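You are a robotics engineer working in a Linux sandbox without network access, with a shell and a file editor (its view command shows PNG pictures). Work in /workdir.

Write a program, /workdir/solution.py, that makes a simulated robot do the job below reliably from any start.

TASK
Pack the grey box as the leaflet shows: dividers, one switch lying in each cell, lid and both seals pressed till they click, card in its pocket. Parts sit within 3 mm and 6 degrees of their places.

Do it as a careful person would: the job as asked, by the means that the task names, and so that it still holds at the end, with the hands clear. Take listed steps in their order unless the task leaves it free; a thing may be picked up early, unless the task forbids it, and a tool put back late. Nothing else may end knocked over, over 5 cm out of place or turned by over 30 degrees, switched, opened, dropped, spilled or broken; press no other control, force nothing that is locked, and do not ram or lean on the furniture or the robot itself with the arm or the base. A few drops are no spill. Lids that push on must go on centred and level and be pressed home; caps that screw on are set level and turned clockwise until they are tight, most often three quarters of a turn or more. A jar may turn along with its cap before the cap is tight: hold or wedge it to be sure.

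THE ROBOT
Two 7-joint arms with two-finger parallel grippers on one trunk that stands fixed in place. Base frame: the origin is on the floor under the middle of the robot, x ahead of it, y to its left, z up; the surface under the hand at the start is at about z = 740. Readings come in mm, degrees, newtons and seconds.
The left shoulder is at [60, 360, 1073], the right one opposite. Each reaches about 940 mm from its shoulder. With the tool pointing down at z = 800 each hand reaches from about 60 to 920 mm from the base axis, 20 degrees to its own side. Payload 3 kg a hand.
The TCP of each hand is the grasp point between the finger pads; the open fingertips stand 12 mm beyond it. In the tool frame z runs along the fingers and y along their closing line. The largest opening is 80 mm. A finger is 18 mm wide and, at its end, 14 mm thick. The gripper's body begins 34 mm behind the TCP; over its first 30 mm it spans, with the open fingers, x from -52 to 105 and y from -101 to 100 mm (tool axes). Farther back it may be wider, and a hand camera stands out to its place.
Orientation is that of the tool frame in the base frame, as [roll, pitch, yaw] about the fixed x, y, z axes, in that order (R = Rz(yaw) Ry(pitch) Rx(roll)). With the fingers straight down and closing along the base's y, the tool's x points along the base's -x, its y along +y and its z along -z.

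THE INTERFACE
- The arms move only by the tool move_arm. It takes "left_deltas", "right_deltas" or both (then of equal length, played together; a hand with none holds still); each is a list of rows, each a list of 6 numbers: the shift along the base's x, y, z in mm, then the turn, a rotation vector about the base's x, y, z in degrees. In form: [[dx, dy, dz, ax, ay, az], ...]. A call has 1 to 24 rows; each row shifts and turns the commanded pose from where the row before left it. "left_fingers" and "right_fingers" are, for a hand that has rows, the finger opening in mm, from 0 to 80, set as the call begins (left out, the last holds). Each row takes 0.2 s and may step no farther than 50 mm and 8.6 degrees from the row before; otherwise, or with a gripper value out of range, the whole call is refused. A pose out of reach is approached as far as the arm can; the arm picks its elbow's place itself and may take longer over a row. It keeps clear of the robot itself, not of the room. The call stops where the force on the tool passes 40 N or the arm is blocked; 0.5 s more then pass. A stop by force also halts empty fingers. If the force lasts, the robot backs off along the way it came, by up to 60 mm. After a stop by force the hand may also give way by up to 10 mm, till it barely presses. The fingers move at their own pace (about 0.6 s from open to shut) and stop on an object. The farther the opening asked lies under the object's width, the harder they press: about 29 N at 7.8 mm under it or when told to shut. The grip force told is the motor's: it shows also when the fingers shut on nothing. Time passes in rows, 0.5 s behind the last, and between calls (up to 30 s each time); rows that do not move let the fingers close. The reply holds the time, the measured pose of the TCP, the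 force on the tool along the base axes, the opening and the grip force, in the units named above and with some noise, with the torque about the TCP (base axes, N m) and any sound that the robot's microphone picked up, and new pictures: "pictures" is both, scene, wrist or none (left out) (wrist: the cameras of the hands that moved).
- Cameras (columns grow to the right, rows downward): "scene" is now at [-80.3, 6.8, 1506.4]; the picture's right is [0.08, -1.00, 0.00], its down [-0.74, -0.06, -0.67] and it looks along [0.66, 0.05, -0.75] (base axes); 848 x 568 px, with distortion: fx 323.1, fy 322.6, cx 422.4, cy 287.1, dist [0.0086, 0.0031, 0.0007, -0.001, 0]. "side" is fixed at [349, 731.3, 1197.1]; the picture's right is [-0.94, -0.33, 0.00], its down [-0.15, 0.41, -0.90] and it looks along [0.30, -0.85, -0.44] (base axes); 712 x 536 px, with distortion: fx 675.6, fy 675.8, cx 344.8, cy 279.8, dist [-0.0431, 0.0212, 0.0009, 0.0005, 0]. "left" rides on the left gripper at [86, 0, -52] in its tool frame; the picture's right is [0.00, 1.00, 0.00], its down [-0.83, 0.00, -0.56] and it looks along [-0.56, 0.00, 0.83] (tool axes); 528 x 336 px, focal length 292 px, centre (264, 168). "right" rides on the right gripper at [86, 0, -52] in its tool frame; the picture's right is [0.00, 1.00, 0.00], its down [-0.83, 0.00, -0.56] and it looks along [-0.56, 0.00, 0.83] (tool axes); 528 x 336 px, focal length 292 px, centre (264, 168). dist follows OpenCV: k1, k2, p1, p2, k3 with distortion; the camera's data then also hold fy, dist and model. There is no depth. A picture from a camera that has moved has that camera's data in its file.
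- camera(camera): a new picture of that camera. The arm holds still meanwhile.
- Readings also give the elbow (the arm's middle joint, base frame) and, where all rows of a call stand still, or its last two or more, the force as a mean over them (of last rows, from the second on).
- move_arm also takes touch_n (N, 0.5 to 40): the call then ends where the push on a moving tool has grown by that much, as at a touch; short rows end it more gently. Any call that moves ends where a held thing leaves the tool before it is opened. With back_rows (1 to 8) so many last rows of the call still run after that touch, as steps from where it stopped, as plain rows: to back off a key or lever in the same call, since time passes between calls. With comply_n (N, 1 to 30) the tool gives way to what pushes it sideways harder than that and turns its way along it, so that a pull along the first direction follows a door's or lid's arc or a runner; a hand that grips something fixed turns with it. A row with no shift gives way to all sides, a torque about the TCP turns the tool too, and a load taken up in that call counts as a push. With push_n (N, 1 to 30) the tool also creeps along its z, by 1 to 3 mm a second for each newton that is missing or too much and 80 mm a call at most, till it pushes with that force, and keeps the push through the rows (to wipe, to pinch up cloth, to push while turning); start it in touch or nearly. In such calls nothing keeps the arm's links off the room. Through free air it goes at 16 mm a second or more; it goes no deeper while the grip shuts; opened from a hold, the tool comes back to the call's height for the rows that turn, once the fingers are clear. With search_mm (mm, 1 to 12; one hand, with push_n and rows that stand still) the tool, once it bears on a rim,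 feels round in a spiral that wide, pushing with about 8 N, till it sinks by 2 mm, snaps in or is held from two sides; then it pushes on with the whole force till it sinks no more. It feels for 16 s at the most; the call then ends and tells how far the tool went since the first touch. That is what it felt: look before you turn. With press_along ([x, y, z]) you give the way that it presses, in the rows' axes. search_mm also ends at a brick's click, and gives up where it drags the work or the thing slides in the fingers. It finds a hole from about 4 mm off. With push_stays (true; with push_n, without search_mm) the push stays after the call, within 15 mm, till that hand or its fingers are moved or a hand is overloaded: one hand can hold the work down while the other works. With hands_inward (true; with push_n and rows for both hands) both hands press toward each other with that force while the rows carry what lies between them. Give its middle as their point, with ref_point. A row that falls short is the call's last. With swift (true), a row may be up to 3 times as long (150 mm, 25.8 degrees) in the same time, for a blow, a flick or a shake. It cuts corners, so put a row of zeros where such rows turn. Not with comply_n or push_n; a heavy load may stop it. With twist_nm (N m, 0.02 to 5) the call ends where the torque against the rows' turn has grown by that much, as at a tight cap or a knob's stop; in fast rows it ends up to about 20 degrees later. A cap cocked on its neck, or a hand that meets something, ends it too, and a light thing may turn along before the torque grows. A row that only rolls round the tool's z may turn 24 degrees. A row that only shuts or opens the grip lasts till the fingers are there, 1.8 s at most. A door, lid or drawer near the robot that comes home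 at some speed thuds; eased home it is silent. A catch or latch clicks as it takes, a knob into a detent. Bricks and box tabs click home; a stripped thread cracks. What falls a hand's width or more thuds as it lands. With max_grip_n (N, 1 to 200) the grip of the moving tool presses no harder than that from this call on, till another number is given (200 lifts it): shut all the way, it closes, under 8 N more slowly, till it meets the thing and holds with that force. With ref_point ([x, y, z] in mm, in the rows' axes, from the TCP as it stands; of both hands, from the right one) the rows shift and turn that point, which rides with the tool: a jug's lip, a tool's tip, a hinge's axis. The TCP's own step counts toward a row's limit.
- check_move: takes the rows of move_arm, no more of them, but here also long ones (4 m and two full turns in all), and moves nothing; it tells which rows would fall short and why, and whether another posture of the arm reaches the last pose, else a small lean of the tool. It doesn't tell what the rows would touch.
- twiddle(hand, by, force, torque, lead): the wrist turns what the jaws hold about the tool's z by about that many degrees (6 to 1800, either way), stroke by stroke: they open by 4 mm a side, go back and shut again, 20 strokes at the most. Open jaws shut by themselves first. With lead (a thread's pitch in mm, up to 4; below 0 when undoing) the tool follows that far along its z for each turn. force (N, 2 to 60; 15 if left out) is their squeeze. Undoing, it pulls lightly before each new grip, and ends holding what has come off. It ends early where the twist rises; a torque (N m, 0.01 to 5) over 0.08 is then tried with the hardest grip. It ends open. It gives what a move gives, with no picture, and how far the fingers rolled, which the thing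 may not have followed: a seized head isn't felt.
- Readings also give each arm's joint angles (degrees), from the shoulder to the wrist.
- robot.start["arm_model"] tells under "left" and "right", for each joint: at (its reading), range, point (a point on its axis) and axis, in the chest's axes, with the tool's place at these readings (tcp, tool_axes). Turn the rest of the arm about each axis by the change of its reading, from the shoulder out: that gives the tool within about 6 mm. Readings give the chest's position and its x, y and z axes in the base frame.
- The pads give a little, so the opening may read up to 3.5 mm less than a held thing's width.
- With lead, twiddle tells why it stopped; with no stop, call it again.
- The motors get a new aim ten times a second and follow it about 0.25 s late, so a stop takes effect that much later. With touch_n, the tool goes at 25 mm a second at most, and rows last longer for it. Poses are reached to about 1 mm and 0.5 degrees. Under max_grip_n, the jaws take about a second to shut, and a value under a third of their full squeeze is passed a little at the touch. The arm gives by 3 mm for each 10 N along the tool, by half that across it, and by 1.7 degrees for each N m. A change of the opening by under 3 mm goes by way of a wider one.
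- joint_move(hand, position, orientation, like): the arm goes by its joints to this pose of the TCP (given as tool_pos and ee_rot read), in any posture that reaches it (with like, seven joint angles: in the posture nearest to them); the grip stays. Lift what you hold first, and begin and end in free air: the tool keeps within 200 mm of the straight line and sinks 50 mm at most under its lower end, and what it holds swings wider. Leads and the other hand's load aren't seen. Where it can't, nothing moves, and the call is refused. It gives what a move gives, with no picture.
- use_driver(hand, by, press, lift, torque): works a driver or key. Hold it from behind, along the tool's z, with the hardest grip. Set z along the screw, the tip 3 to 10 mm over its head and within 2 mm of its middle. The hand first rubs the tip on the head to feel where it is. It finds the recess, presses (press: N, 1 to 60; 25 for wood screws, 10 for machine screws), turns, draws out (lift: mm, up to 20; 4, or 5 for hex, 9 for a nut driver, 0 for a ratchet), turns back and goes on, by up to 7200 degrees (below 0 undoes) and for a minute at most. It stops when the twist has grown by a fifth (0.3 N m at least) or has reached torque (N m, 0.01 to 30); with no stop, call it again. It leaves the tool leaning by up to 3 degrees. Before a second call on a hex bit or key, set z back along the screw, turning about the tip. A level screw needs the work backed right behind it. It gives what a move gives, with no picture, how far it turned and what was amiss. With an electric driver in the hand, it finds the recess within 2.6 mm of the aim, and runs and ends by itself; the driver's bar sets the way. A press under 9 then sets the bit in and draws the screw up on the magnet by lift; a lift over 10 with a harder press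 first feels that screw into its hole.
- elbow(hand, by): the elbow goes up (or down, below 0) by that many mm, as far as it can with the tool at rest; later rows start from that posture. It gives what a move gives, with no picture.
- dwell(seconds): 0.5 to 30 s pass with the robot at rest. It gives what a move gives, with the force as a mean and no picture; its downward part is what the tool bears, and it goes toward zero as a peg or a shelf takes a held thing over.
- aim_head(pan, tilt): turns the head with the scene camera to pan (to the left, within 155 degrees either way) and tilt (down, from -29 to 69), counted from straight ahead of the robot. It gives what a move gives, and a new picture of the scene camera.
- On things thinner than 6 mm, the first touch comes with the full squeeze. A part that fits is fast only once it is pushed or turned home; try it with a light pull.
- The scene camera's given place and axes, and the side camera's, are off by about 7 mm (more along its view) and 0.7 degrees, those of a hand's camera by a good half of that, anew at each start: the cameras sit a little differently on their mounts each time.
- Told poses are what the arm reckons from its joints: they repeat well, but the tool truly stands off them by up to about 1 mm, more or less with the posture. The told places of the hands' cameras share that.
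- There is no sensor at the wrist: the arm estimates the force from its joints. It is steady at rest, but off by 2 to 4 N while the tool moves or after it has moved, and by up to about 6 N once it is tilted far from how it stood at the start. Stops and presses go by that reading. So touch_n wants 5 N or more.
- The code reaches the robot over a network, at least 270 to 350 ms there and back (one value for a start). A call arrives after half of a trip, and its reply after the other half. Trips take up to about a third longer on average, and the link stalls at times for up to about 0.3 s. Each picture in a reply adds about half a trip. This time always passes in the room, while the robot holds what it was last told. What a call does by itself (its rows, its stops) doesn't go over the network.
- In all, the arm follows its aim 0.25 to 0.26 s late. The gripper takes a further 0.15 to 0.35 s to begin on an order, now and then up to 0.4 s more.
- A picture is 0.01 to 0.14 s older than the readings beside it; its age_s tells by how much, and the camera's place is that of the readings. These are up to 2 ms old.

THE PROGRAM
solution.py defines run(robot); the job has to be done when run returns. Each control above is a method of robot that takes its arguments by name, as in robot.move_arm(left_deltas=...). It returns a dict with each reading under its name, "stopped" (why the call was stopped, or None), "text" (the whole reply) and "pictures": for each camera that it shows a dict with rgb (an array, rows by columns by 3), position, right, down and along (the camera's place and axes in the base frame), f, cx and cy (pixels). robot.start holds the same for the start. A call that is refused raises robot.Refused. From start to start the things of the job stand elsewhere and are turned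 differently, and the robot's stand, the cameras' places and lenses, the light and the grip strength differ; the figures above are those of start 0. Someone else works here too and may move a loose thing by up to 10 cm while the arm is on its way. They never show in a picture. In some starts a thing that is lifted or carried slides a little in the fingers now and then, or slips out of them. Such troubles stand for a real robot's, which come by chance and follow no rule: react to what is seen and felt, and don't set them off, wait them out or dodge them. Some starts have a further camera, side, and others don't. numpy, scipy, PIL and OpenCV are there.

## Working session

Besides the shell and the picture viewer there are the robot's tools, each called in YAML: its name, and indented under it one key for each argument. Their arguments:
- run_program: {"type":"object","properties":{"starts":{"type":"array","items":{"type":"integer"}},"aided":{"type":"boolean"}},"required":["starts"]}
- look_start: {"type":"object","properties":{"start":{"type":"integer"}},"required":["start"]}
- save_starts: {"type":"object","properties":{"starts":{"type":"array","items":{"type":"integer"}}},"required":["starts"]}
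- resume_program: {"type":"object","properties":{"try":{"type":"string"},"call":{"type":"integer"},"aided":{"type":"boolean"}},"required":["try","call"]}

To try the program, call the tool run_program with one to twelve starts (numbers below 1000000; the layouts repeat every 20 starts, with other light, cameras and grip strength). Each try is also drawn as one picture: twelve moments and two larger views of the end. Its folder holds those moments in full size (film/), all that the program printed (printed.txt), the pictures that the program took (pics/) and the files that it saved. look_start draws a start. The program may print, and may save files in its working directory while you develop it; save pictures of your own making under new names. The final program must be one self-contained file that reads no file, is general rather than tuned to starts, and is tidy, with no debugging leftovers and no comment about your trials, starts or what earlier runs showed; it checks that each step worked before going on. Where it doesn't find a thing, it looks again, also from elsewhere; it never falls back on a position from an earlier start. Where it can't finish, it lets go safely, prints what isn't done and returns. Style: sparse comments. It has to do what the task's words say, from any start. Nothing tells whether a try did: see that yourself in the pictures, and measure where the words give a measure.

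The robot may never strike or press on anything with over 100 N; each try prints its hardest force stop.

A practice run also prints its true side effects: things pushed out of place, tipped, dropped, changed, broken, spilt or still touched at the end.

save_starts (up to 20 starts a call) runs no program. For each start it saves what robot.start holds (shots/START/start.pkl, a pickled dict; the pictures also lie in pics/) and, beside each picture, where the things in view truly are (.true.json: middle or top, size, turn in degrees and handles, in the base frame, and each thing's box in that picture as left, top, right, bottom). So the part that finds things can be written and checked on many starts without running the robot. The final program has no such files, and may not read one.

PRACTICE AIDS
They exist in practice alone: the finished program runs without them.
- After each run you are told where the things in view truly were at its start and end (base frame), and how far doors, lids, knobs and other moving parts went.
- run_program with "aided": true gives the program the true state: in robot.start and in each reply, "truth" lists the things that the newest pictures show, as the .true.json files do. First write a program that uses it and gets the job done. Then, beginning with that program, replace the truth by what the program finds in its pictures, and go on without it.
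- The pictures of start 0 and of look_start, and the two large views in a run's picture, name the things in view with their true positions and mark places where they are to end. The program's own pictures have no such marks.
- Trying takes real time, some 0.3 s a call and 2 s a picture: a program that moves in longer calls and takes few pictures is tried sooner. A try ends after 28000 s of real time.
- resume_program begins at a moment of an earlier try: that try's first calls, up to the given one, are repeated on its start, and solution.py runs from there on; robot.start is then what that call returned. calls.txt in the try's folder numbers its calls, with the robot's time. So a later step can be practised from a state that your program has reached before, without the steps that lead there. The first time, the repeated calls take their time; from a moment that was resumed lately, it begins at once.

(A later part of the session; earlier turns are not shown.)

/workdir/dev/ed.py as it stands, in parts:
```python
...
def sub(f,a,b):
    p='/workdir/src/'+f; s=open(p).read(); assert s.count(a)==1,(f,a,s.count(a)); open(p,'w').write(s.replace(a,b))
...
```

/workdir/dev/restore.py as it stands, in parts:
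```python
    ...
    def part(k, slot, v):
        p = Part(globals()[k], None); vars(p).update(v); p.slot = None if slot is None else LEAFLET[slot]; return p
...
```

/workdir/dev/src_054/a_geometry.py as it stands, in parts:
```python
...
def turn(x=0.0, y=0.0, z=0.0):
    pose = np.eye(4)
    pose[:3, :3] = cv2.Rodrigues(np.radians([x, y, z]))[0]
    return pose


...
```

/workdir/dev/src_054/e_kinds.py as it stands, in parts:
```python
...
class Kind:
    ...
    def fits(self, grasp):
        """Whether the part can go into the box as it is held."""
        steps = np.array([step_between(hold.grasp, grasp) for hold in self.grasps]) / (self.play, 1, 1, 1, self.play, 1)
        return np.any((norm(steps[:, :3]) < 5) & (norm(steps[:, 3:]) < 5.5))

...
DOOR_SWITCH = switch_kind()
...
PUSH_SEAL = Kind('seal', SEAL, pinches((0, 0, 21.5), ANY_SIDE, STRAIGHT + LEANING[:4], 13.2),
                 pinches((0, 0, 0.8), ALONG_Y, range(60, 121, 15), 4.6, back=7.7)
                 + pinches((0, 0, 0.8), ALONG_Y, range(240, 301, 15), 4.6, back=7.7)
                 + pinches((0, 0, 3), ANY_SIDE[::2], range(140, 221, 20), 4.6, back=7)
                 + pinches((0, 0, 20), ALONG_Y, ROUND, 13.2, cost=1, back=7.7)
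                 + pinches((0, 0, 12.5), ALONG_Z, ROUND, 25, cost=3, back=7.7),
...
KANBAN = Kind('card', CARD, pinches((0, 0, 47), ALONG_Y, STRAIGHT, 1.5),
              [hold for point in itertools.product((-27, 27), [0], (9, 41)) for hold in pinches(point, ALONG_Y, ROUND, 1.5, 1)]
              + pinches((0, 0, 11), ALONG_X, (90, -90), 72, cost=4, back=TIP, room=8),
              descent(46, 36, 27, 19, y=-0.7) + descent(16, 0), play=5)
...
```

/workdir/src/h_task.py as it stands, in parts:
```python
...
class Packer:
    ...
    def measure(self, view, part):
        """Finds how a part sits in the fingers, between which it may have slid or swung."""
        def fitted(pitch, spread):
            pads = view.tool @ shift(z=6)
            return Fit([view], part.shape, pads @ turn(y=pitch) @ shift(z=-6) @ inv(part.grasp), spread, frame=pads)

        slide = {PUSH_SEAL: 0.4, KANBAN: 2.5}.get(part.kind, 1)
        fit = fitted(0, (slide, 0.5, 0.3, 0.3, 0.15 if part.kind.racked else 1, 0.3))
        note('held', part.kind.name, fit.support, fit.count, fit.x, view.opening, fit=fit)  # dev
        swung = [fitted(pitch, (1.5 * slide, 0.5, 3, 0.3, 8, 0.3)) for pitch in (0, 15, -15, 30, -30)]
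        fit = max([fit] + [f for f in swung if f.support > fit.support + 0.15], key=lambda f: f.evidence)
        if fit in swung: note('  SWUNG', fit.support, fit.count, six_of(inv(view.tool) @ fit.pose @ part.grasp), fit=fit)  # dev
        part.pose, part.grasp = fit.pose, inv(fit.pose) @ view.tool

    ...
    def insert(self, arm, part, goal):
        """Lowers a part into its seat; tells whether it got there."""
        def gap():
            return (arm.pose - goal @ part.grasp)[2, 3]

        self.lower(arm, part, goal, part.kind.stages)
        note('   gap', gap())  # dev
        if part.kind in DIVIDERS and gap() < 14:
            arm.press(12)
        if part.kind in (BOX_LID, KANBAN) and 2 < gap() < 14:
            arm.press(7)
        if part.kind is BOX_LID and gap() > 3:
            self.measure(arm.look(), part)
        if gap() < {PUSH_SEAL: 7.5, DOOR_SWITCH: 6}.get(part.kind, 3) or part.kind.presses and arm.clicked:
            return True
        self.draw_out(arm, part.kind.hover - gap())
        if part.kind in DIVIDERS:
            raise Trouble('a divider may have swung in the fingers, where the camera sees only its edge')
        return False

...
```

```bash
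cd /workdir/dev && cat > e1.py <<'E'
from ed import *
sub('h_task.py',"""        slide = {PUSH_SEAL: 0.4, KANBAN: 2.5}.get(part.kind, 1)
        fit = fitted(0, (slide, 0.5, 0.3, 0.3,""","""        slide, sag = {PUSH_SEAL: (0.4, 0.3), KANBAN: (0.8, 4)}.get(part.kind, (1, 0.3))
        fit = fitted(0, (slide, 0.5, sag, 0.3,""")
sub('h_task.py',"(1.5 * slide, 0.5, 3, 0.3, 8, 0.3)","(max(1.5 * slide, sag), 0.5, 3, 0.3, 8, 0.3)")
sub('h_task.py',"{PUSH_SEAL: 7.5, DOOR_SWITCH: 6}","{PUSH_SEAL: 7.5, DOOR_SWITCH: 6, KANBAN: 9}")
sub('e_kinds.py',"/ (self.play, 1, 1, 1, self.play, 1)","/ (self.play, 1, self.play / 2 + 0.5, 1, self.play, 1)")
E
python3 e1.py; grep -n "play" ../src/e_kinds.py
```

```text
31:    play scales how far it may have slid along the pads and swung between them.
34:    def __init__(self, name, shape, grasps, others, stages, presses=(), play=1):
35:        self.name, self.shape, self.grasps, self.play = name, shape, grasps, play
45:        steps = np.array([step_between(hold.grasp, grasp) for hold in self.grasps]) / (self.play, 1, self.play / 2 + 0.5, 1, self.play, 1)
104:              descent(46, 36, 27, 19, y=-0.7) + descent(16, 0), play=5)
```

```bash
cd /workdir/dev && cat > e1.py <<'E'
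from ed import *
sub('e_kinds.py',"/ (self.play, 1, self.play / 2 + 0.5, 1, self.play, 1)","/ self.play")
sub('e_kinds.py',"play=5)","play=(5, 1, 2.5, 1, 5, 1))")
sub('e_kinds.py',"play scales how far it may have slid along the pads and swung between them.","play scales how far it may have slid or swung out of a grasp, for each shift and turn.")
E
python3 e1.py; cd .. && ./build.sh dev/logger.py
```

```text
1902 solution.py
```

run_program:
  starts: [92,93,94,95,96,97,98,99,100,101,102,103]
  aided: true

```text
start 92: the program ran to its end; ended at 958 s after 396 calls; force stops 0; side effects: none; picture: runs/060_start92/film.png
truly, at the start (base frame, mm): grey returnable box middle [552.0, -6.0, 760.0], turned -87.0 degrees; short divider middle [419.0, -98.0, 759.0], turned -90.0 degrees; short divider middle [385.0, -98.0, 759.0], turned -90.0 degrees; long divider middle [453.0, -98.0, 759.0], turned -90.0 degrees; finished switch middle [514.0, 276.0, 751.0], turned -9.0 degrees; finished switch middle [698.0, 68.0, 751.0], turned -71.0 degrees; finished switch middle [602.0, 258.0, 751.0], turned 24.0 degrees; finished switch middle [524.0, 203.0, 751.0], turned -12.0 degrees; finished switch middle [691.0, 156.0, 751.0], turned -114.0 degrees; finished switch middle [669.0, -186.0, 751.0], turned -86.0 degrees; pink kanban card middle [350.0, -98.0, 768.0], turned -90.0 degrees; yellow box lid middle [389.0, 145.0, 753.0], turned -96.0 degrees; red push seal middle [528.0, -203.0, 752.0], turned 6.0 degrees; red push seal middle [444.0, -231.0, 752.0], turned 31.0 degrees; second cover tip middle [590.0, -414.0, 758.0], slid to 0.0 (shut 0.0, open 4.0); black switch cover middle [604.0, -416.0, 748.0], turned -9.0 degrees
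truly, at the end (base frame, mm): grey returnable box middle [552.0, -5.0, 760.0], turned -88.0 degrees; short divider middle [556.0, 27.0, 760.0], turned -178.0 degrees; short divider middle [558.0, -37.0, 760.0], turned 2.0 degrees; long divider middle [557.0, -5.0, 760.0], turned -88.0 degrees; finished switch middle [583.0, 61.0, 755.0], turned -86.0 degrees; finished switch middle [529.0, -5.0, 755.0], turned -88.0 degrees; finished switch middle [588.0, -68.0, 755.0], turned -87.0 degrees; finished switch middle [585.0, -4.0, 755.0], turned -88.0 degrees; finished switch middle [527.0, 59.0, 755.0], turned -88.0 degrees; finished switch middle [532.0, -71.0, 755.0], turned -87.0 degrees; pink kanban card middle [493.0, -7.0, 769.0], turned -88.0 degrees; yellow box lid middle [557.0, -5.0, 786.0], turned -88.0 degrees; red push seal middle [561.0, -115.0, 778.0], turned -52.0 degrees; red push seal middle [553.0, 105.0, 778.0], turned 92.0 degrees; short blue post middle [432.0, 522.0, 775.0], turned -90.0 degrees; long cream post middle [432.0, 460.0, 787.0], turned -90.0 degrees
truly, parts that move: second cover tip slides from 0 (shut) to 4 (open) mm: 0 at the start, 0 to 0 on the way, 0 at the end; first cover tip slides from 0 (shut) to 4 (open) mm: 0 at the start, 0 to 0 on the way, 0 at the end
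51 a part slipped out of the fingers; 74 a short divider is not where it was; 246 a part slipped out of the fingers
cpu 135 s, calls 397

start 93: the program ran to its end; ended at 679 s after 327 calls; force stops 0; side effects: none; picture: runs/060_start93/film.png
truly, at the start (base frame, mm): grey returnable box middle [704.0, 59.0, 760.0], turned -85.0 degrees; short divider middle [569.0, -48.0, 759.0], turned -90.0 degrees; short divider middle [535.0, -48.0, 759.0], turned -90.0 degrees; long divider middle [603.0, -48.0, 759.0], turned -90.0 degrees; finished switch middle [657.0, 232.0, 751.0], turned 48.0 degrees; finished switch middle [833.0, 73.0, 751.0], turned -171.0 degrees; finished switch middle [743.0, 230.0, 751.0], turned 79.0 degrees; finished switch middle [808.0, 319.0, 751.0], turned -105.0 degrees; finished switch middle [886.0, 323.0, 751.0], turned 67.0 degrees; finished switch middle [825.0, 153.0, 751.0], turned -9.0 degrees; pink kanban card middle [500.0, -48.0, 768.0], turned -90.0 degrees; yellow box lid middle [538.0, 237.0, 753.0], turned -89.0 degrees; red push seal middle [641.0, -152.0, 752.0], turned -19.0 degrees; red push seal middle [592.0, -173.0, 752.0], turned -76.0 degrees; second cover tip middle [740.0, -364.0, 758.0], slid to 0.0 (shut 0.0, open 4.0); black switch cover middle [754.0, -366.0, 748.0], turned -9.0 degrees
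truly, at the end (base frame, mm): grey returnable box middle [704.0, 59.0, 760.0], turned -86.0 degrees; short divider middle [707.0, 91.0, 760.0], turned 5.0 degrees; short divider middle [712.0, 27.0, 760.0], turned 5.0 degrees; long divider middle [709.0, 59.0, 760.0], turned -86.0 degrees; finished switch middle [737.0, 61.0, 755.0], turned -85.0 degrees; finished switch middle [677.0, 121.0, 755.0], turned -83.0 degrees; finished switch middle [681.0, 57.0, 755.0], turned -85.0 degrees; finished switch middle [732.0, 125.0, 755.0], turned -86.0 degrees; finished switch middle [743.0, -3.0, 755.0], turned -82.0 degrees; finished switch middle [686.0, -8.0, 755.0], turned -85.0 degrees; pink kanban card middle [645.0, 54.0, 769.0], turned -86.0 degrees; yellow box lid middle [709.0, 59.0, 786.0], turned -86.0 degrees; red push seal middle [718.0, -51.0, 778.0], turned 135.0 degrees; red push seal middle [701.0, 169.0, 778.0], turned -41.0 degrees; long cream post middle [582.0, 510.0, 787.0], turned -90.0 degrees; short blue post middle [582.0, 572.0, 775.0], turned -90.0 degrees
truly, parts that move: second cover tip slides from 0 (shut) to 4 (open) mm: 0 at the start, 0 to 0 on the way, 0 at the end; first cover tip slides from 0 (shut) to 4 (open) mm: 0 at the start, 0 to 0 on the way, 0 at the end
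148 the fingers missed a switch
cpu 62 s, calls 328

start 94: the program ran to its end; ended at 749 s after 353 calls; force stops 0; side effects: none; picture: runs/060_start94/film.png
truly, at the start (base frame, mm): grey returnable box middle [500.0, 6.0, 760.0], turned -90.0 degrees; short divider middle [369.0, -98.0, 759.0], turned -90.0 degrees; short divider middle [335.0, -98.0, 759.0], turned -90.0 degrees; long divider middle [403.0, -98.0, 759.0], turned -90.0 degrees; finished switch middle [462.0, 239.0, 751.0], turned 124.0 degrees; finished switch middle [323.0, 33.0, 751.0], turned 122.0 degrees; finished switch middle [463.0, 164.0, 751.0], turned 175.0 degrees; finished switch middle [729.0, 248.0, 751.0], turned 27.0 degrees; finished switch middle [610.0, 284.0, 751.0], turned 146.0 degrees; finished switch middle [547.0, 179.0, 751.0], turned 59.0 degrees; pink kanban card middle [300.0, -98.0, 768.0], turned -90.0 degrees; yellow box lid middle [326.0, 203.0, 753.0], turned 92.0 degrees; red push seal middle [590.0, -14.0, 752.0], turned 28.0 degrees; red push seal middle [658.0, 32.0, 752.0], turned -73.0 degrees; white glide track middle [538.0, 373.0, 759.0], turned -90.0 degrees; small yellow bin middle [388.0, 378.0, 761.0], turned 3.0 degrees
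truly, at the end (base frame, mm): grey returnable box middle [501.0, 7.0, 760.0], turned -90.0 degrees; short divider middle [507.0, -25.0, 760.0], turned 180.0 degrees; short divider middle [507.0, 39.0, 760.0], turned 0.0 degrees; long divider middle [506.0, 7.0, 760.0], turned -90.0 degrees; finished switch middle [534.0, -58.0, 755.0], turned -90.0 degrees; finished switch middle [535.0, 6.0, 755.0], turned -90.0 degrees; finished switch middle [535.0, 71.0, 755.0], turned -89.0 degrees; finished switch middle [479.0, -58.0, 755.0], turned -90.0 degrees; finished switch middle [478.0, 7.0, 755.0], turned -90.0 degrees; finished switch middle [479.0, 71.0, 755.0], turned -88.0 degrees; pink kanban card middle [442.0, 7.0, 769.0], turned -90.0 degrees; yellow box lid middle [507.0, 7.0, 786.0], turned 90.0 degrees; red push seal middle [507.0, -103.0, 778.0], turned 57.0 degrees; red push seal middle [507.0, 117.0, 778.0], turned -104.0 degrees; short blue post middle [382.0, 522.0, 775.0], turned -90.0 degrees; first cover tip middle [540.0, -478.0, 758.0], slid to 0.0 (shut 0.0, open 4.0)
truly, parts that move: first cover tip slides from 0 (shut) to 4 (open) mm: 0 at the start, 0 to 0 on the way, 0 at the end
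125 the fingers missed a switch
cpu 80 s, calls 354

start 95: the program ran to its end; ended at 781 s after 364 calls; force stops 0; side effects: none; picture: runs/060_start95/film.png
truly, at the start (base frame, mm): grey returnable box middle [609.0, -39.0, 760.0], turned -88.0 degrees; short divider middle [469.0, -148.0, 759.0], turned -90.0 degrees; short divider middle [435.0, -148.0, 759.0], turned -90.0 degrees; long divider middle [503.0, -148.0, 759.0], turned -90.0 degrees; finished switch middle [595.0, 221.0, 751.0], turned 19.0 degrees; finished switch middle [887.0, 222.0, 751.0], turned -24.0 degrees; finished switch middle [634.0, 128.0, 751.0], turned -20.0 degrees; finished switch middle [722.0, -3.0, 751.0], turned 69.0 degrees; finished switch middle [761.0, 249.0, 751.0], turned 74.0 degrees; finished switch middle [716.0, 134.0, 751.0], turned 19.0 degrees; pink kanban card middle [400.0, -148.0, 768.0], turned -90.0 degrees; yellow box lid middle [451.0, 100.0, 753.0], turned -87.0 degrees; red push seal middle [746.0, -78.0, 752.0], turned -49.0 degrees; red push seal middle [649.0, -260.0, 752.0], turned -176.0 degrees; white glide track middle [638.0, 323.0, 759.0], turned -90.0 degrees; grey pipe rail middle [636.0, 400.0, 760.0], turned 0.0 degrees
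truly, at the end (base frame, mm): grey returnable box middle [614.0, -39.0, 760.0], turned -89.0 degrees; short divider middle [619.0, -6.0, 760.0], turned -179.0 degrees; short divider middle [620.0, -70.0, 760.0], turned -179.0 degrees; long divider middle [620.0, -38.0, 760.0], turned -89.0 degrees; finished switch middle [645.0, 26.0, 755.0], turned -88.0 degrees; finished switch middle [592.0, -104.0, 755.0], turned -88.0 degrees; finished switch middle [648.0, -38.0, 755.0], turned -89.0 degrees; finished switch middle [590.0, -40.0, 755.0], turned -89.0 degrees; finished switch middle [590.0, 25.0, 755.0], turned -89.0 degrees; finished switch middle [649.0, -102.0, 755.0], turned -87.0 degrees; pink kanban card middle [556.0, -40.0, 769.0], turned -89.0 degrees; yellow box lid middle [620.0, -38.0, 786.0], turned -89.0 degrees; red push seal middle [618.0, 72.0, 778.0], turned -17.0 degrees; red push seal middle [622.0, -148.0, 778.0], turned -55.0 degrees; short blue post middle [482.0, 472.0, 775.0], turned -90.0 degrees; short blue post middle [482.0, 648.0, 775.0], turned -90.0 degrees
truly, parts that move: first cover tip slides from 0 (shut) to 4 (open) mm: 0 at the start, 0 to 0 on the way, 0 at the end

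cpu 66 s, calls 365

start 96: the program ran to its end; ended at 786 s after 355 calls; force stops 0; side effects: none; picture: runs/060_start96/film.png
truly, at the start (base frame, mm): grey returnable box middle [664.0, -96.0, 760.0], turned -90.0 degrees; short divider middle [519.0, -198.0, 759.0], turned -90.0 degrees; short divider middle [485.0, -198.0, 759.0], turned -90.0 degrees; long divider middle [553.0, -198.0, 759.0], turned -90.0 degrees; finished switch middle [838.0, 236.0, 751.0], turned 6.0 degrees; finished switch middle [785.0, -27.0, 751.0], turned 59.0 degrees; finished switch middle [662.0, 189.0, 751.0], turned -81.0 degrees; finished switch middle [678.0, 90.0, 751.0], turned -24.0 degrees; finished switch middle [744.0, 163.0, 751.0], turned 89.0 degrees; finished switch middle [758.0, 80.0, 751.0], turned -16.0 degrees; pink kanban card middle [450.0, -198.0, 768.0], turned -90.0 degrees; yellow box lid middle [514.0, 53.0, 753.0], turned -91.0 degrees; red push seal middle [798.0, -129.0, 752.0], turned -67.0 degrees; red push seal middle [577.0, -94.0, 752.0], turned 120.0 degrees; white glide track middle [688.0, 273.0, 759.0], turned -90.0 degrees; small yellow bin middle [538.0, 278.0, 761.0], turned 3.0 degrees
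truly, at the end (base frame, mm): grey returnable box middle [667.0, -94.0, 760.0], turned -90.0 degrees; short divider middle [673.0, -126.0, 760.0], turned -180.0 degrees; short divider middle [673.0, -62.0, 760.0], turned -180.0 degrees; long divider middle [672.0, -95.0, 760.0], turned -90.0 degrees; finished switch middle [645.0, -159.0, 755.0], turned -90.0 degrees; finished switch middle [701.0, -159.0, 755.0], turned -89.0 degrees; finished switch middle [701.0, -30.0, 755.0], turned -87.0 degrees; finished switch middle [644.0, -31.0, 755.0], turned -89.0 degrees; finished switch middle [644.0, -95.0, 755.0], turned -89.0 degrees; finished switch middle [700.0, -95.0, 755.0], turned -89.0 degrees; pink kanban card middle [608.0, -94.0, 769.0], turned -90.0 degrees; yellow box lid middle [672.0, -94.0, 786.0], turned -90.0 degrees; red push seal middle [672.0, 16.0, 778.0], turned -32.0 degrees; red push seal middle [673.0, -204.0, 778.0], turned 120.0 degrees; short blue post middle [532.0, 598.0, 775.0], turned -90.0 degrees; green sign middle [456.0, 510.0, 766.0], turned -90.0 degrees
truly, parts that move: first cover tip slides from 0 (shut) to 4 (open) mm: 0 at the start, 0 to 0 on the way, 0 at the end
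51 a part slipped out of the fingers
cpu 82 s, calls 356

start 97: the program ran to its end; ended at 714 s after 342 calls; force stops 0; side effects: none; picture: runs/060_start97/film.png
truly, at the start (base frame, mm): grey returnable box middle [664.0, -46.0, 760.0], turned -90.0 degrees; short divider middle [519.0, -148.0, 759.0], turned -90.0 degrees; short divider middle [485.0, -148.0, 759.0], turned -90.0 degrees; long divider middle [553.0, -148.0, 759.0], turned -90.0 degrees; finished switch middle [616.0, 223.0, 751.0], turned 94.0 degrees; finished switch middle [795.0, -91.0, 751.0], turned -154.0 degrees; finished switch middle [680.0, 191.0, 751.0], turned 0.0 degrees; finished switch middle [661.0, 116.0, 751.0], turned -157.0 degrees; finished switch middle [799.0, 227.0, 751.0], turned 172.0 degrees; finished switch middle [796.0, 78.0, 751.0], turned 21.0 degrees; pink kanban card middle [450.0, -148.0, 768.0], turned -90.0 degrees; yellow box lid middle [504.0, 122.0, 753.0], turned -88.0 degrees; red push seal middle [682.0, -267.0, 752.0], turned -42.0 degrees; red push seal middle [461.0, -47.0, 752.0], turned -99.0 degrees; small yellow bin middle [538.0, 328.0, 761.0], turned 3.0 degrees; steel pipe clip middle [460.0, 328.0, 753.0], turned -97.0 degrees
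truly, at the end (base frame, mm): grey returnable box middle [664.0, -47.0, 760.0], turned -89.0 degrees; short divider middle [669.0, -15.0, 760.0], turned -179.0 degrees; short divider middle [671.0, -79.0, 760.0], turned -179.0 degrees; long divider middle [670.0, -47.0, 760.0], turned -89.0 degrees; finished switch middle [642.0, -48.0, 755.0], turned -89.0 degrees; finished switch middle [699.0, -111.0, 755.0], turned -89.0 degrees; finished switch middle [698.0, -47.0, 755.0], turned -88.0 degrees; finished switch middle [696.0, 17.0, 755.0], turned -88.0 degrees; finished switch middle [640.0, 16.0, 755.0], turned -89.0 degrees; finished switch middle [643.0, -112.0, 755.0], turned -87.0 degrees; pink kanban card middle [605.0, -49.0, 769.0], turned -88.0 degrees; yellow box lid middle [670.0, -47.0, 786.0], turned -89.0 degrees; red push seal middle [672.0, -157.0, 778.0], turned 109.0 degrees; red push seal middle [667.0, 63.0, 778.0], turned -69.0 degrees; green sign middle [456.0, 560.0, 766.0], turned -90.0 degrees; short blue post middle [532.0, 472.0, 775.0], turned -90.0 degrees
truly, parts that move: first cover tip slides from 0 (shut) to 4 (open) mm: 0 at the start, 0 to 0 on the way, 0 at the end

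cpu 50 s, calls 343

start 98: the program ran to its end; ended at 596 s after 294 calls; force stops 0; side effects: none; picture: runs/060_start98/film.png
truly, at the start (base frame, mm): grey returnable box middle [514.0, -146.0, 760.0], turned -90.0 degrees; short divider middle [369.0, -248.0, 759.0], turned -90.0 degrees; short divider middle [335.0, -248.0, 759.0], turned -90.0 degrees; long divider middle [403.0, -248.0, 759.0], turned -90.0 degrees; finished switch middle [490.0, 100.0, 751.0], turned -133.0 degrees; finished switch middle [603.0, -330.0, 751.0], turned -179.0 degrees; finished switch middle [606.0, 96.0, 751.0], turned 57.0 degrees; finished switch middle [514.0, 30.0, 751.0], turned -2.0 degrees; finished switch middle [716.0, 118.0, 751.0], turned 80.0 degrees; finished switch middle [631.0, -101.0, 751.0], turned -110.0 degrees; pink kanban card middle [300.0, -248.0, 768.0], turned -90.0 degrees; yellow box lid middle [356.0, 26.0, 753.0], turned -95.0 degrees; red push seal middle [381.0, -131.0, 752.0], turned -175.0 degrees; red push seal middle [480.0, -376.0, 752.0], turned 9.0 degrees; white glide track middle [538.0, 223.0, 759.0], turned -90.0 degrees; small yellow bin middle [388.0, 228.0, 761.0], turned 3.0 degrees
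truly, at the end (base frame, mm): grey returnable box middle [517.0, -146.0, 760.0], turned -91.0 degrees; short divider middle [523.0, -114.0, 760.0], turned 0.0 degrees; short divider middle [523.0, -178.0, 760.0], turned 0.0 degrees; long divider middle [523.0, -146.0, 760.0], turned -91.0 degrees; finished switch middle [551.0, -146.0, 755.0], turned -90.0 degrees; finished switch middle [551.0, -211.0, 755.0], turned -90.0 degrees; finished switch middle [493.0, -210.0, 755.0], turned -91.0 degrees; finished switch middle [552.0, -82.0, 755.0], turned -90.0 degrees; finished switch middle [494.0, -146.0, 755.0], turned -91.0 degrees; finished switch middle [494.0, -81.0, 755.0], turned -91.0 degrees; pink kanban card middle [459.0, -145.0, 769.0], turned -91.0 degrees; yellow box lid middle [523.0, -146.0, 786.0], turned -90.0 degrees; red push seal middle [522.0, -256.0, 778.0], turned -175.0 degrees; red push seal middle [524.0, -36.0, 778.0], turned 41.0 degrees; second cover tip middle [540.0, -564.0, 758.0], slid to 0.0 (shut 0.0, open 4.0); short blue post middle [382.0, 548.0, 775.0], turned -90.0 degrees
truly, parts that move: second cover tip slides from 0 (shut) to 4 (open) mm: 0 at the start, 0 to 0 on the way, 0 at the end; fourth cover tip slides from 0 (shut) to 4 (open) mm: 0 at the start, 0 to 0 on the way, 0 at the end

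cpu 44 s, calls 295

start 99: the program ran to its end; ended at 691 s after 328 calls; force stops 0; side effects: none; picture: runs/060_start99/film.png
truly, at the start (base frame, mm): grey returnable box middle [725.0, -158.0, 760.0], turned -79.0 degrees; short divider middle [519.0, -248.0, 759.0], turned -90.0 degrees; short divider middle [485.0, -248.0, 759.0], turned -90.0 degrees; long divider middle [553.0, -248.0, 759.0], turned -90.0 degrees; finished switch middle [616.0, 94.0, 751.0], turned -4.0 degrees; finished switch middle [617.0, 15.0, 751.0], turned -2.0 degrees; finished switch middle [694.0, 85.0, 751.0], turned 1.0 degrees; finished switch middle [706.0, 12.0, 751.0], turned -1.0 degrees; finished switch middle [843.0, 179.0, 751.0], turned 94.0 degrees; finished switch middle [780.0, 107.0, 751.0], turned 81.0 degrees; pink kanban card middle [450.0, -248.0, 768.0], turned -90.0 degrees; yellow box lid middle [499.0, 20.0, 753.0], turned -90.0 degrees; red push seal middle [474.0, -134.0, 752.0], turned -110.0 degrees; red push seal middle [639.0, -335.0, 752.0], turned 140.0 degrees; white glide track middle [688.0, 223.0, 759.0], turned -90.0 degrees; small yellow bin middle [538.0, 228.0, 761.0], turned 3.0 degrees
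truly, at the end (base frame, mm): grey returnable box middle [728.0, -155.0, 760.0], turned -79.0 degrees; short divider middle [727.0, -123.0, 760.0], turned -169.0 degrees; short divider middle [740.0, -186.0, 760.0], turned -168.0 degrees; long divider middle [734.0, -155.0, 760.0], turned -79.0 degrees; finished switch middle [748.0, -85.0, 755.0], turned -78.0 degrees; finished switch middle [773.0, -212.0, 755.0], turned -78.0 degrees; finished switch middle [719.0, -223.0, 755.0], turned -78.0 degrees; finished switch middle [761.0, -148.0, 755.0], turned -77.0 degrees; finished switch middle [705.0, -160.0, 755.0], turned -79.0 degrees; finished switch middle [693.0, -97.0, 755.0], turned -78.0 degrees; pink kanban card middle [670.0, -166.0, 769.0], turned -78.0 degrees; yellow box lid middle [733.0, -154.0, 786.0], turned -79.0 degrees; red push seal middle [755.0, -262.0, 778.0], turned -98.0 degrees; red push seal middle [712.0, -46.0, 778.0], turned 60.0 degrees; short blue post middle [532.0, 548.0, 775.0], turned -90.0 degrees; black pipe saddle middle [460.0, 554.0, 762.0], turned -84.0 degrees
truly, parts that move: second cover tip slides from 0 (shut) to 4 (open) mm: 0 at the start, 0 to 0 on the way, 0 at the end

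cpu 62 s, calls 329

start 100: the program ran to its end; ended at 743 s after 331 calls; force stops 0; side effects: none; picture: runs/060_start100/film.png
truly, at the start (base frame, mm): grey returnable box middle [678.0, -49.0, 760.0], turned -82.0 degrees; short divider middle [519.0, -148.0, 759.0], turned -90.0 degrees; short divider middle [485.0, -148.0, 759.0], turned -90.0 degrees; long divider middle [553.0, -148.0, 759.0], turned -90.0 degrees; finished switch middle [596.0, 233.0, 751.0], turned 8.0 degrees; finished switch middle [613.0, 116.0, 751.0], turned -4.0 degrees; finished switch middle [688.0, 195.0, 751.0], turned 8.0 degrees; finished switch middle [763.0, 133.0, 751.0], turned -108.0 degrees; finished switch middle [775.0, 236.0, 751.0], turned -161.0 degrees; finished switch middle [690.0, 257.0, 751.0], turned 89.0 degrees; pink kanban card middle [450.0, -148.0, 768.0], turned -90.0 degrees; yellow box lid middle [490.0, 132.0, 753.0], turned -90.0 degrees; red push seal middle [521.0, -42.0, 752.0], turned -18.0 degrees; red push seal middle [762.0, -198.0, 752.0], turned 172.0 degrees; long cream post middle [532.0, 410.0, 787.0], turned -90.0 degrees; white glide track middle [688.0, 323.0, 759.0], turned -90.0 degrees
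truly, at the end (base frame, mm): grey returnable box middle [677.0, -47.0, 760.0], turned -81.0 degrees; short divider middle [678.0, -14.0, 760.0], turned -171.0 degrees; short divider middle [688.0, -77.0, 760.0], turned -171.0 degrees; long divider middle [683.0, -46.0, 760.0], turned -81.0 degrees; finished switch middle [710.0, -41.0, 755.0], turned -80.0 degrees; finished switch middle [720.0, -106.0, 755.0], turned -81.0 degrees; finished switch middle [701.0, 20.0, 755.0], turned -81.0 degrees; finished switch middle [656.0, -50.0, 755.0], turned -81.0 degrees; finished switch middle [664.0, -114.0, 755.0], turned -81.0 degrees; finished switch middle [646.0, 14.0, 755.0], turned -81.0 degrees; pink kanban card middle [619.0, -56.0, 769.0], turned -81.0 degrees; yellow box lid middle [683.0, -46.0, 786.0], turned -81.0 degrees; red push seal middle [666.0, 63.0, 778.0], turned 140.0 degrees; red push seal middle [699.0, -155.0, 778.0], turned -61.0 degrees; green sign middle [456.0, 560.0, 766.0], turned -90.0 degrees; short blue post middle [532.0, 648.0, 775.0], turned -90.0 degrees
truly, parts that move: first cover tip slides from 0 (shut) to 4 (open) mm: 0 at the start, 0 to 0 on the way, 0 at the end

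cpu 49 s, calls 332

start 101: the program ran to its end; ended at 1308 s after 460 calls; force stops 1, the hardest at 40 N; side effects: none; picture: runs/060_start101/film.png
truly, at the start (base frame, mm): grey returnable box middle [640.0, -78.0, 760.0], turned -87.0 degrees; short divider middle [469.0, -148.0, 759.0], turned -90.0 degrees; short divider middle [435.0, -148.0, 759.0], turned -90.0 degrees; long divider middle [503.0, -148.0, 759.0], turned -90.0 degrees; finished switch middle [573.0, 214.0, 751.0], turned -14.0 degrees; finished switch middle [569.0, 117.0, 751.0], turned -1.0 degrees; finished switch middle [784.0, 256.0, 751.0], turned -28.0 degrees; finished switch middle [653.0, 141.0, 751.0], turned -9.0 degrees; finished switch middle [679.0, 241.0, 751.0], turned 110.0 degrees; finished switch middle [739.0, 159.0, 751.0], turned -117.0 degrees; pink kanban card middle [400.0, -148.0, 768.0], turned -90.0 degrees; yellow box lid middle [444.0, 130.0, 753.0], turned -84.0 degrees; red push seal middle [619.0, -270.0, 752.0], turned -5.0 degrees; red push seal middle [529.0, -92.0, 752.0], turned -40.0 degrees; white glide track middle [638.0, 323.0, 759.0], turned -90.0 degrees; grey pipe rail middle [636.0, 400.0, 760.0], turned 0.0 degrees
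truly, at the end (base frame, mm): grey returnable box middle [444.0, 55.0, 760.0], turned -86.0 degrees; short divider middle [452.0, 23.0, 760.0], turned -176.0 degrees; short divider middle [448.0, 87.0, 760.0], turned -176.0 degrees; long divider middle [450.0, 55.0, 760.0], turned -86.0 degrees; finished switch middle [474.0, 121.0, 755.0], turned -87.0 degrees; finished switch middle [484.0, -7.0, 755.0], turned -84.0 degrees; finished switch middle [478.0, 57.0, 755.0], turned -86.0 degrees; finished switch middle [422.0, 53.0, 755.0], turned -86.0 degrees; finished switch middle [426.0, -11.0, 755.0], turned -86.0 degrees; finished switch middle [418.0, 117.0, 755.0], turned -87.0 degrees; pink kanban card middle [400.0, -148.0, 768.0], turned -90.0 degrees; yellow box lid middle [450.0, 55.0, 786.0], turned -86.0 degrees; red push seal middle [619.0, -270.0, 752.0], turned -5.0 degrees; red push seal middle [529.0, -92.0, 752.0], turned -40.0 degrees; short blue post middle [482.0, 648.0, 775.0], turned -90.0 degrees; short blue post middle [482.0, 472.0, 775.0], turned -90.0 degrees
truly, parts that move: first cover tip slides from 0 (shut) to 4 (open) mm: 0 at the start, 0 to 0 on the way, 0 at the end; second cover tip slides from 0 (shut) to 4 (open) mm: 0 at the start, 0 to 0 on the way, 0 at the end
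256 stopped in row 1 (right hand): the force on the ; 276 a lid does not go in; 295 the box was not found; 304 the box was not found; 313 the box was not found; 322 the box was not found; 331 the box was not found; 340 the box was not found; 349 the box was not found; 358 the box was not found; 367 the box was not found; 376 the box was not found; 385 the box was not found; 394 the box was not found; 403 the box was not found; 412 the box was not found; 421 the box was not found; 432 the box was
cpu 131 s, calls 461

start 102: the program ran to its end; ended at 749 s after 348 calls; force stops 0; side effects: none; picture: runs/060_start102/film.png
truly, at the start (base frame, mm): grey returnable box middle [568.0, -97.0, 760.0], turned -90.0 degrees; short divider middle [419.0, -198.0, 759.0], turned -90.0 degrees; short divider middle [385.0, -198.0, 759.0], turned -90.0 degrees; long divider middle [453.0, -198.0, 759.0], turned -90.0 degrees; finished switch middle [503.0, 138.0, 751.0], turned -170.0 degrees; finished switch middle [683.0, -104.0, 751.0], turned -100.0 degrees; finished switch middle [590.0, 189.0, 751.0], turned 12.0 degrees; finished switch middle [588.0, 114.0, 751.0], turned -18.0 degrees; finished switch middle [688.0, 152.0, 751.0], turned -39.0 degrees; finished switch middle [683.0, 27.0, 751.0], turned -4.0 degrees; pink kanban card middle [350.0, -198.0, 768.0], turned -90.0 degrees; yellow box lid middle [386.0, 32.0, 753.0], turned -88.0 degrees; red push seal middle [695.0, -50.0, 752.0], turned -55.0 degrees; red push seal middle [681.0, -343.0, 752.0], turned -98.0 degrees; small yellow bin middle [438.0, 278.0, 761.0], turned 3.0 degrees; long cream post middle [432.0, 360.0, 787.0], turned -90.0 degrees
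truly, at the end (base frame, mm): grey returnable box middle [567.0, -94.0, 760.0], turned -88.0 degrees; short divider middle [574.0, -126.0, 760.0], turned -178.0 degrees; short divider middle [572.0, -61.0, 760.0], turned -178.0 degrees; long divider middle [573.0, -93.0, 760.0], turned -88.0 degrees; finished switch middle [602.0, -94.0, 755.0], turned -86.0 degrees; finished switch middle [546.0, -158.0, 755.0], turned -89.0 degrees; finished switch middle [600.0, -29.0, 755.0], turned -88.0 degrees; finished switch middle [602.0, -158.0, 755.0], turned -88.0 degrees; finished switch middle [544.0, -31.0, 755.0], turned -88.0 degrees; finished switch middle [545.0, -94.0, 755.0], turned -88.0 degrees; pink kanban card middle [509.0, -96.0, 769.0], turned -88.0 degrees; yellow box lid middle [573.0, -93.0, 786.0], turned -88.0 degrees; red push seal middle [576.0, -203.0, 778.0], turned 98.0 degrees; red push seal middle [570.0, 17.0, 778.0], turned 51.0 degrees; short blue post middle [432.0, 598.0, 775.0], turned -90.0 degrees; first cover tip middle [590.0, -578.0, 758.0], slid to 0.0 (shut 0.0, open 4.0)
truly, parts that move: first cover tip slides from 0 (shut) to 4 (open) mm: 0 at the start, 0 to 0 on the way, 0 at the end; second cover tip slides from 0 (shut) to 4 (open) mm: 0 at the start, 0 to 0 on the way, 0 at the end; fourth cover tip slides from 0 (shut) to 4 (open) mm: 0 at the start, 0 to 0 on the way, 0 at the end
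65 a divider may have swung in the fingers, where th
cpu 57 s, calls 349

start 103: the program ran to its end; ended at 746 s after 336 calls; force stops 0; side effects: none; picture: runs/060_start103/film.png
truly, at the start (base frame, mm): grey returnable box middle [600.0, -94.0, 760.0], turned -88.0 degrees; short divider middle [469.0, -198.0, 759.0], turned -90.0 degrees; short divider middle [435.0, -198.0, 759.0], turned -90.0 degrees; long divider middle [503.0, -198.0, 759.0], turned -90.0 degrees; finished switch middle [562.0, 192.0, 751.0], turned -172.0 degrees; finished switch middle [731.0, -98.0, 751.0], turned 129.0 degrees; finished switch middle [640.0, 192.0, 751.0], turned 48.0 degrees; finished switch middle [628.0, 100.0, 751.0], turned -41.0 degrees; finished switch middle [713.0, 200.0, 751.0], turned 2.0 degrees; finished switch middle [720.0, 68.0, 751.0], turned -11.0 degrees; pink kanban card middle [400.0, -198.0, 768.0], turned -90.0 degrees; yellow box lid middle [445.0, 96.0, 753.0], turned -88.0 degrees; red push seal middle [742.0, -220.0, 752.0], turned -177.0 degrees; red push seal middle [666.0, -322.0, 752.0], turned -85.0 degrees; white glide track middle [638.0, 273.0, 759.0], turned -90.0 degrees; small yellow bin middle [488.0, 278.0, 761.0], turned 3.0 degrees
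truly, at the end (base frame, mm): grey returnable box middle [641.0, -103.0, 760.0], turned -90.0 degrees; short divider middle [647.0, -71.0, 760.0], turned 180.0 degrees; short divider middle [647.0, -136.0, 760.0], turned 180.0 degrees; long divider middle [647.0, -103.0, 760.0], turned -90.0 degrees; finished switch middle [676.0, -39.0, 755.0], turned -90.0 degrees; finished switch middle [619.0, -167.0, 755.0], turned -90.0 degrees; finished switch middle [619.0, -39.0, 755.0], turned -90.0 degrees; finished switch middle [676.0, -168.0, 755.0], turned -89.0 degrees; finished switch middle [619.0, -104.0, 755.0], turned -90.0 degrees; finished switch middle [676.0, -103.0, 755.0], turned -90.0 degrees; pink kanban card middle [583.0, -103.0, 769.0], turned -90.0 degrees; yellow box lid middle [647.0, -103.0, 786.0], turned -90.0 degrees; red push seal middle [647.0, -213.0, 778.0], turned -26.0 degrees; red push seal middle [647.0, 7.0, 778.0], turned 65.0 degrees; short blue post middle [482.0, 598.0, 775.0], turned -90.0 degrees; steel pipe clip middle [478.0, 482.0, 753.0], turned -82.0 degrees
truly, parts that move: first cover tip slides from 0 (shut) to 4 (open) mm: 0 at the start, 0 to 0 on the way, 0 at the end; second cover tip slides from 0 (shut) to 4 (open) mm: 0 at the start, 0 to 0 on the way, 0 at the end
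218 a switch is not where it was
cpu 81 s, calls 337
```

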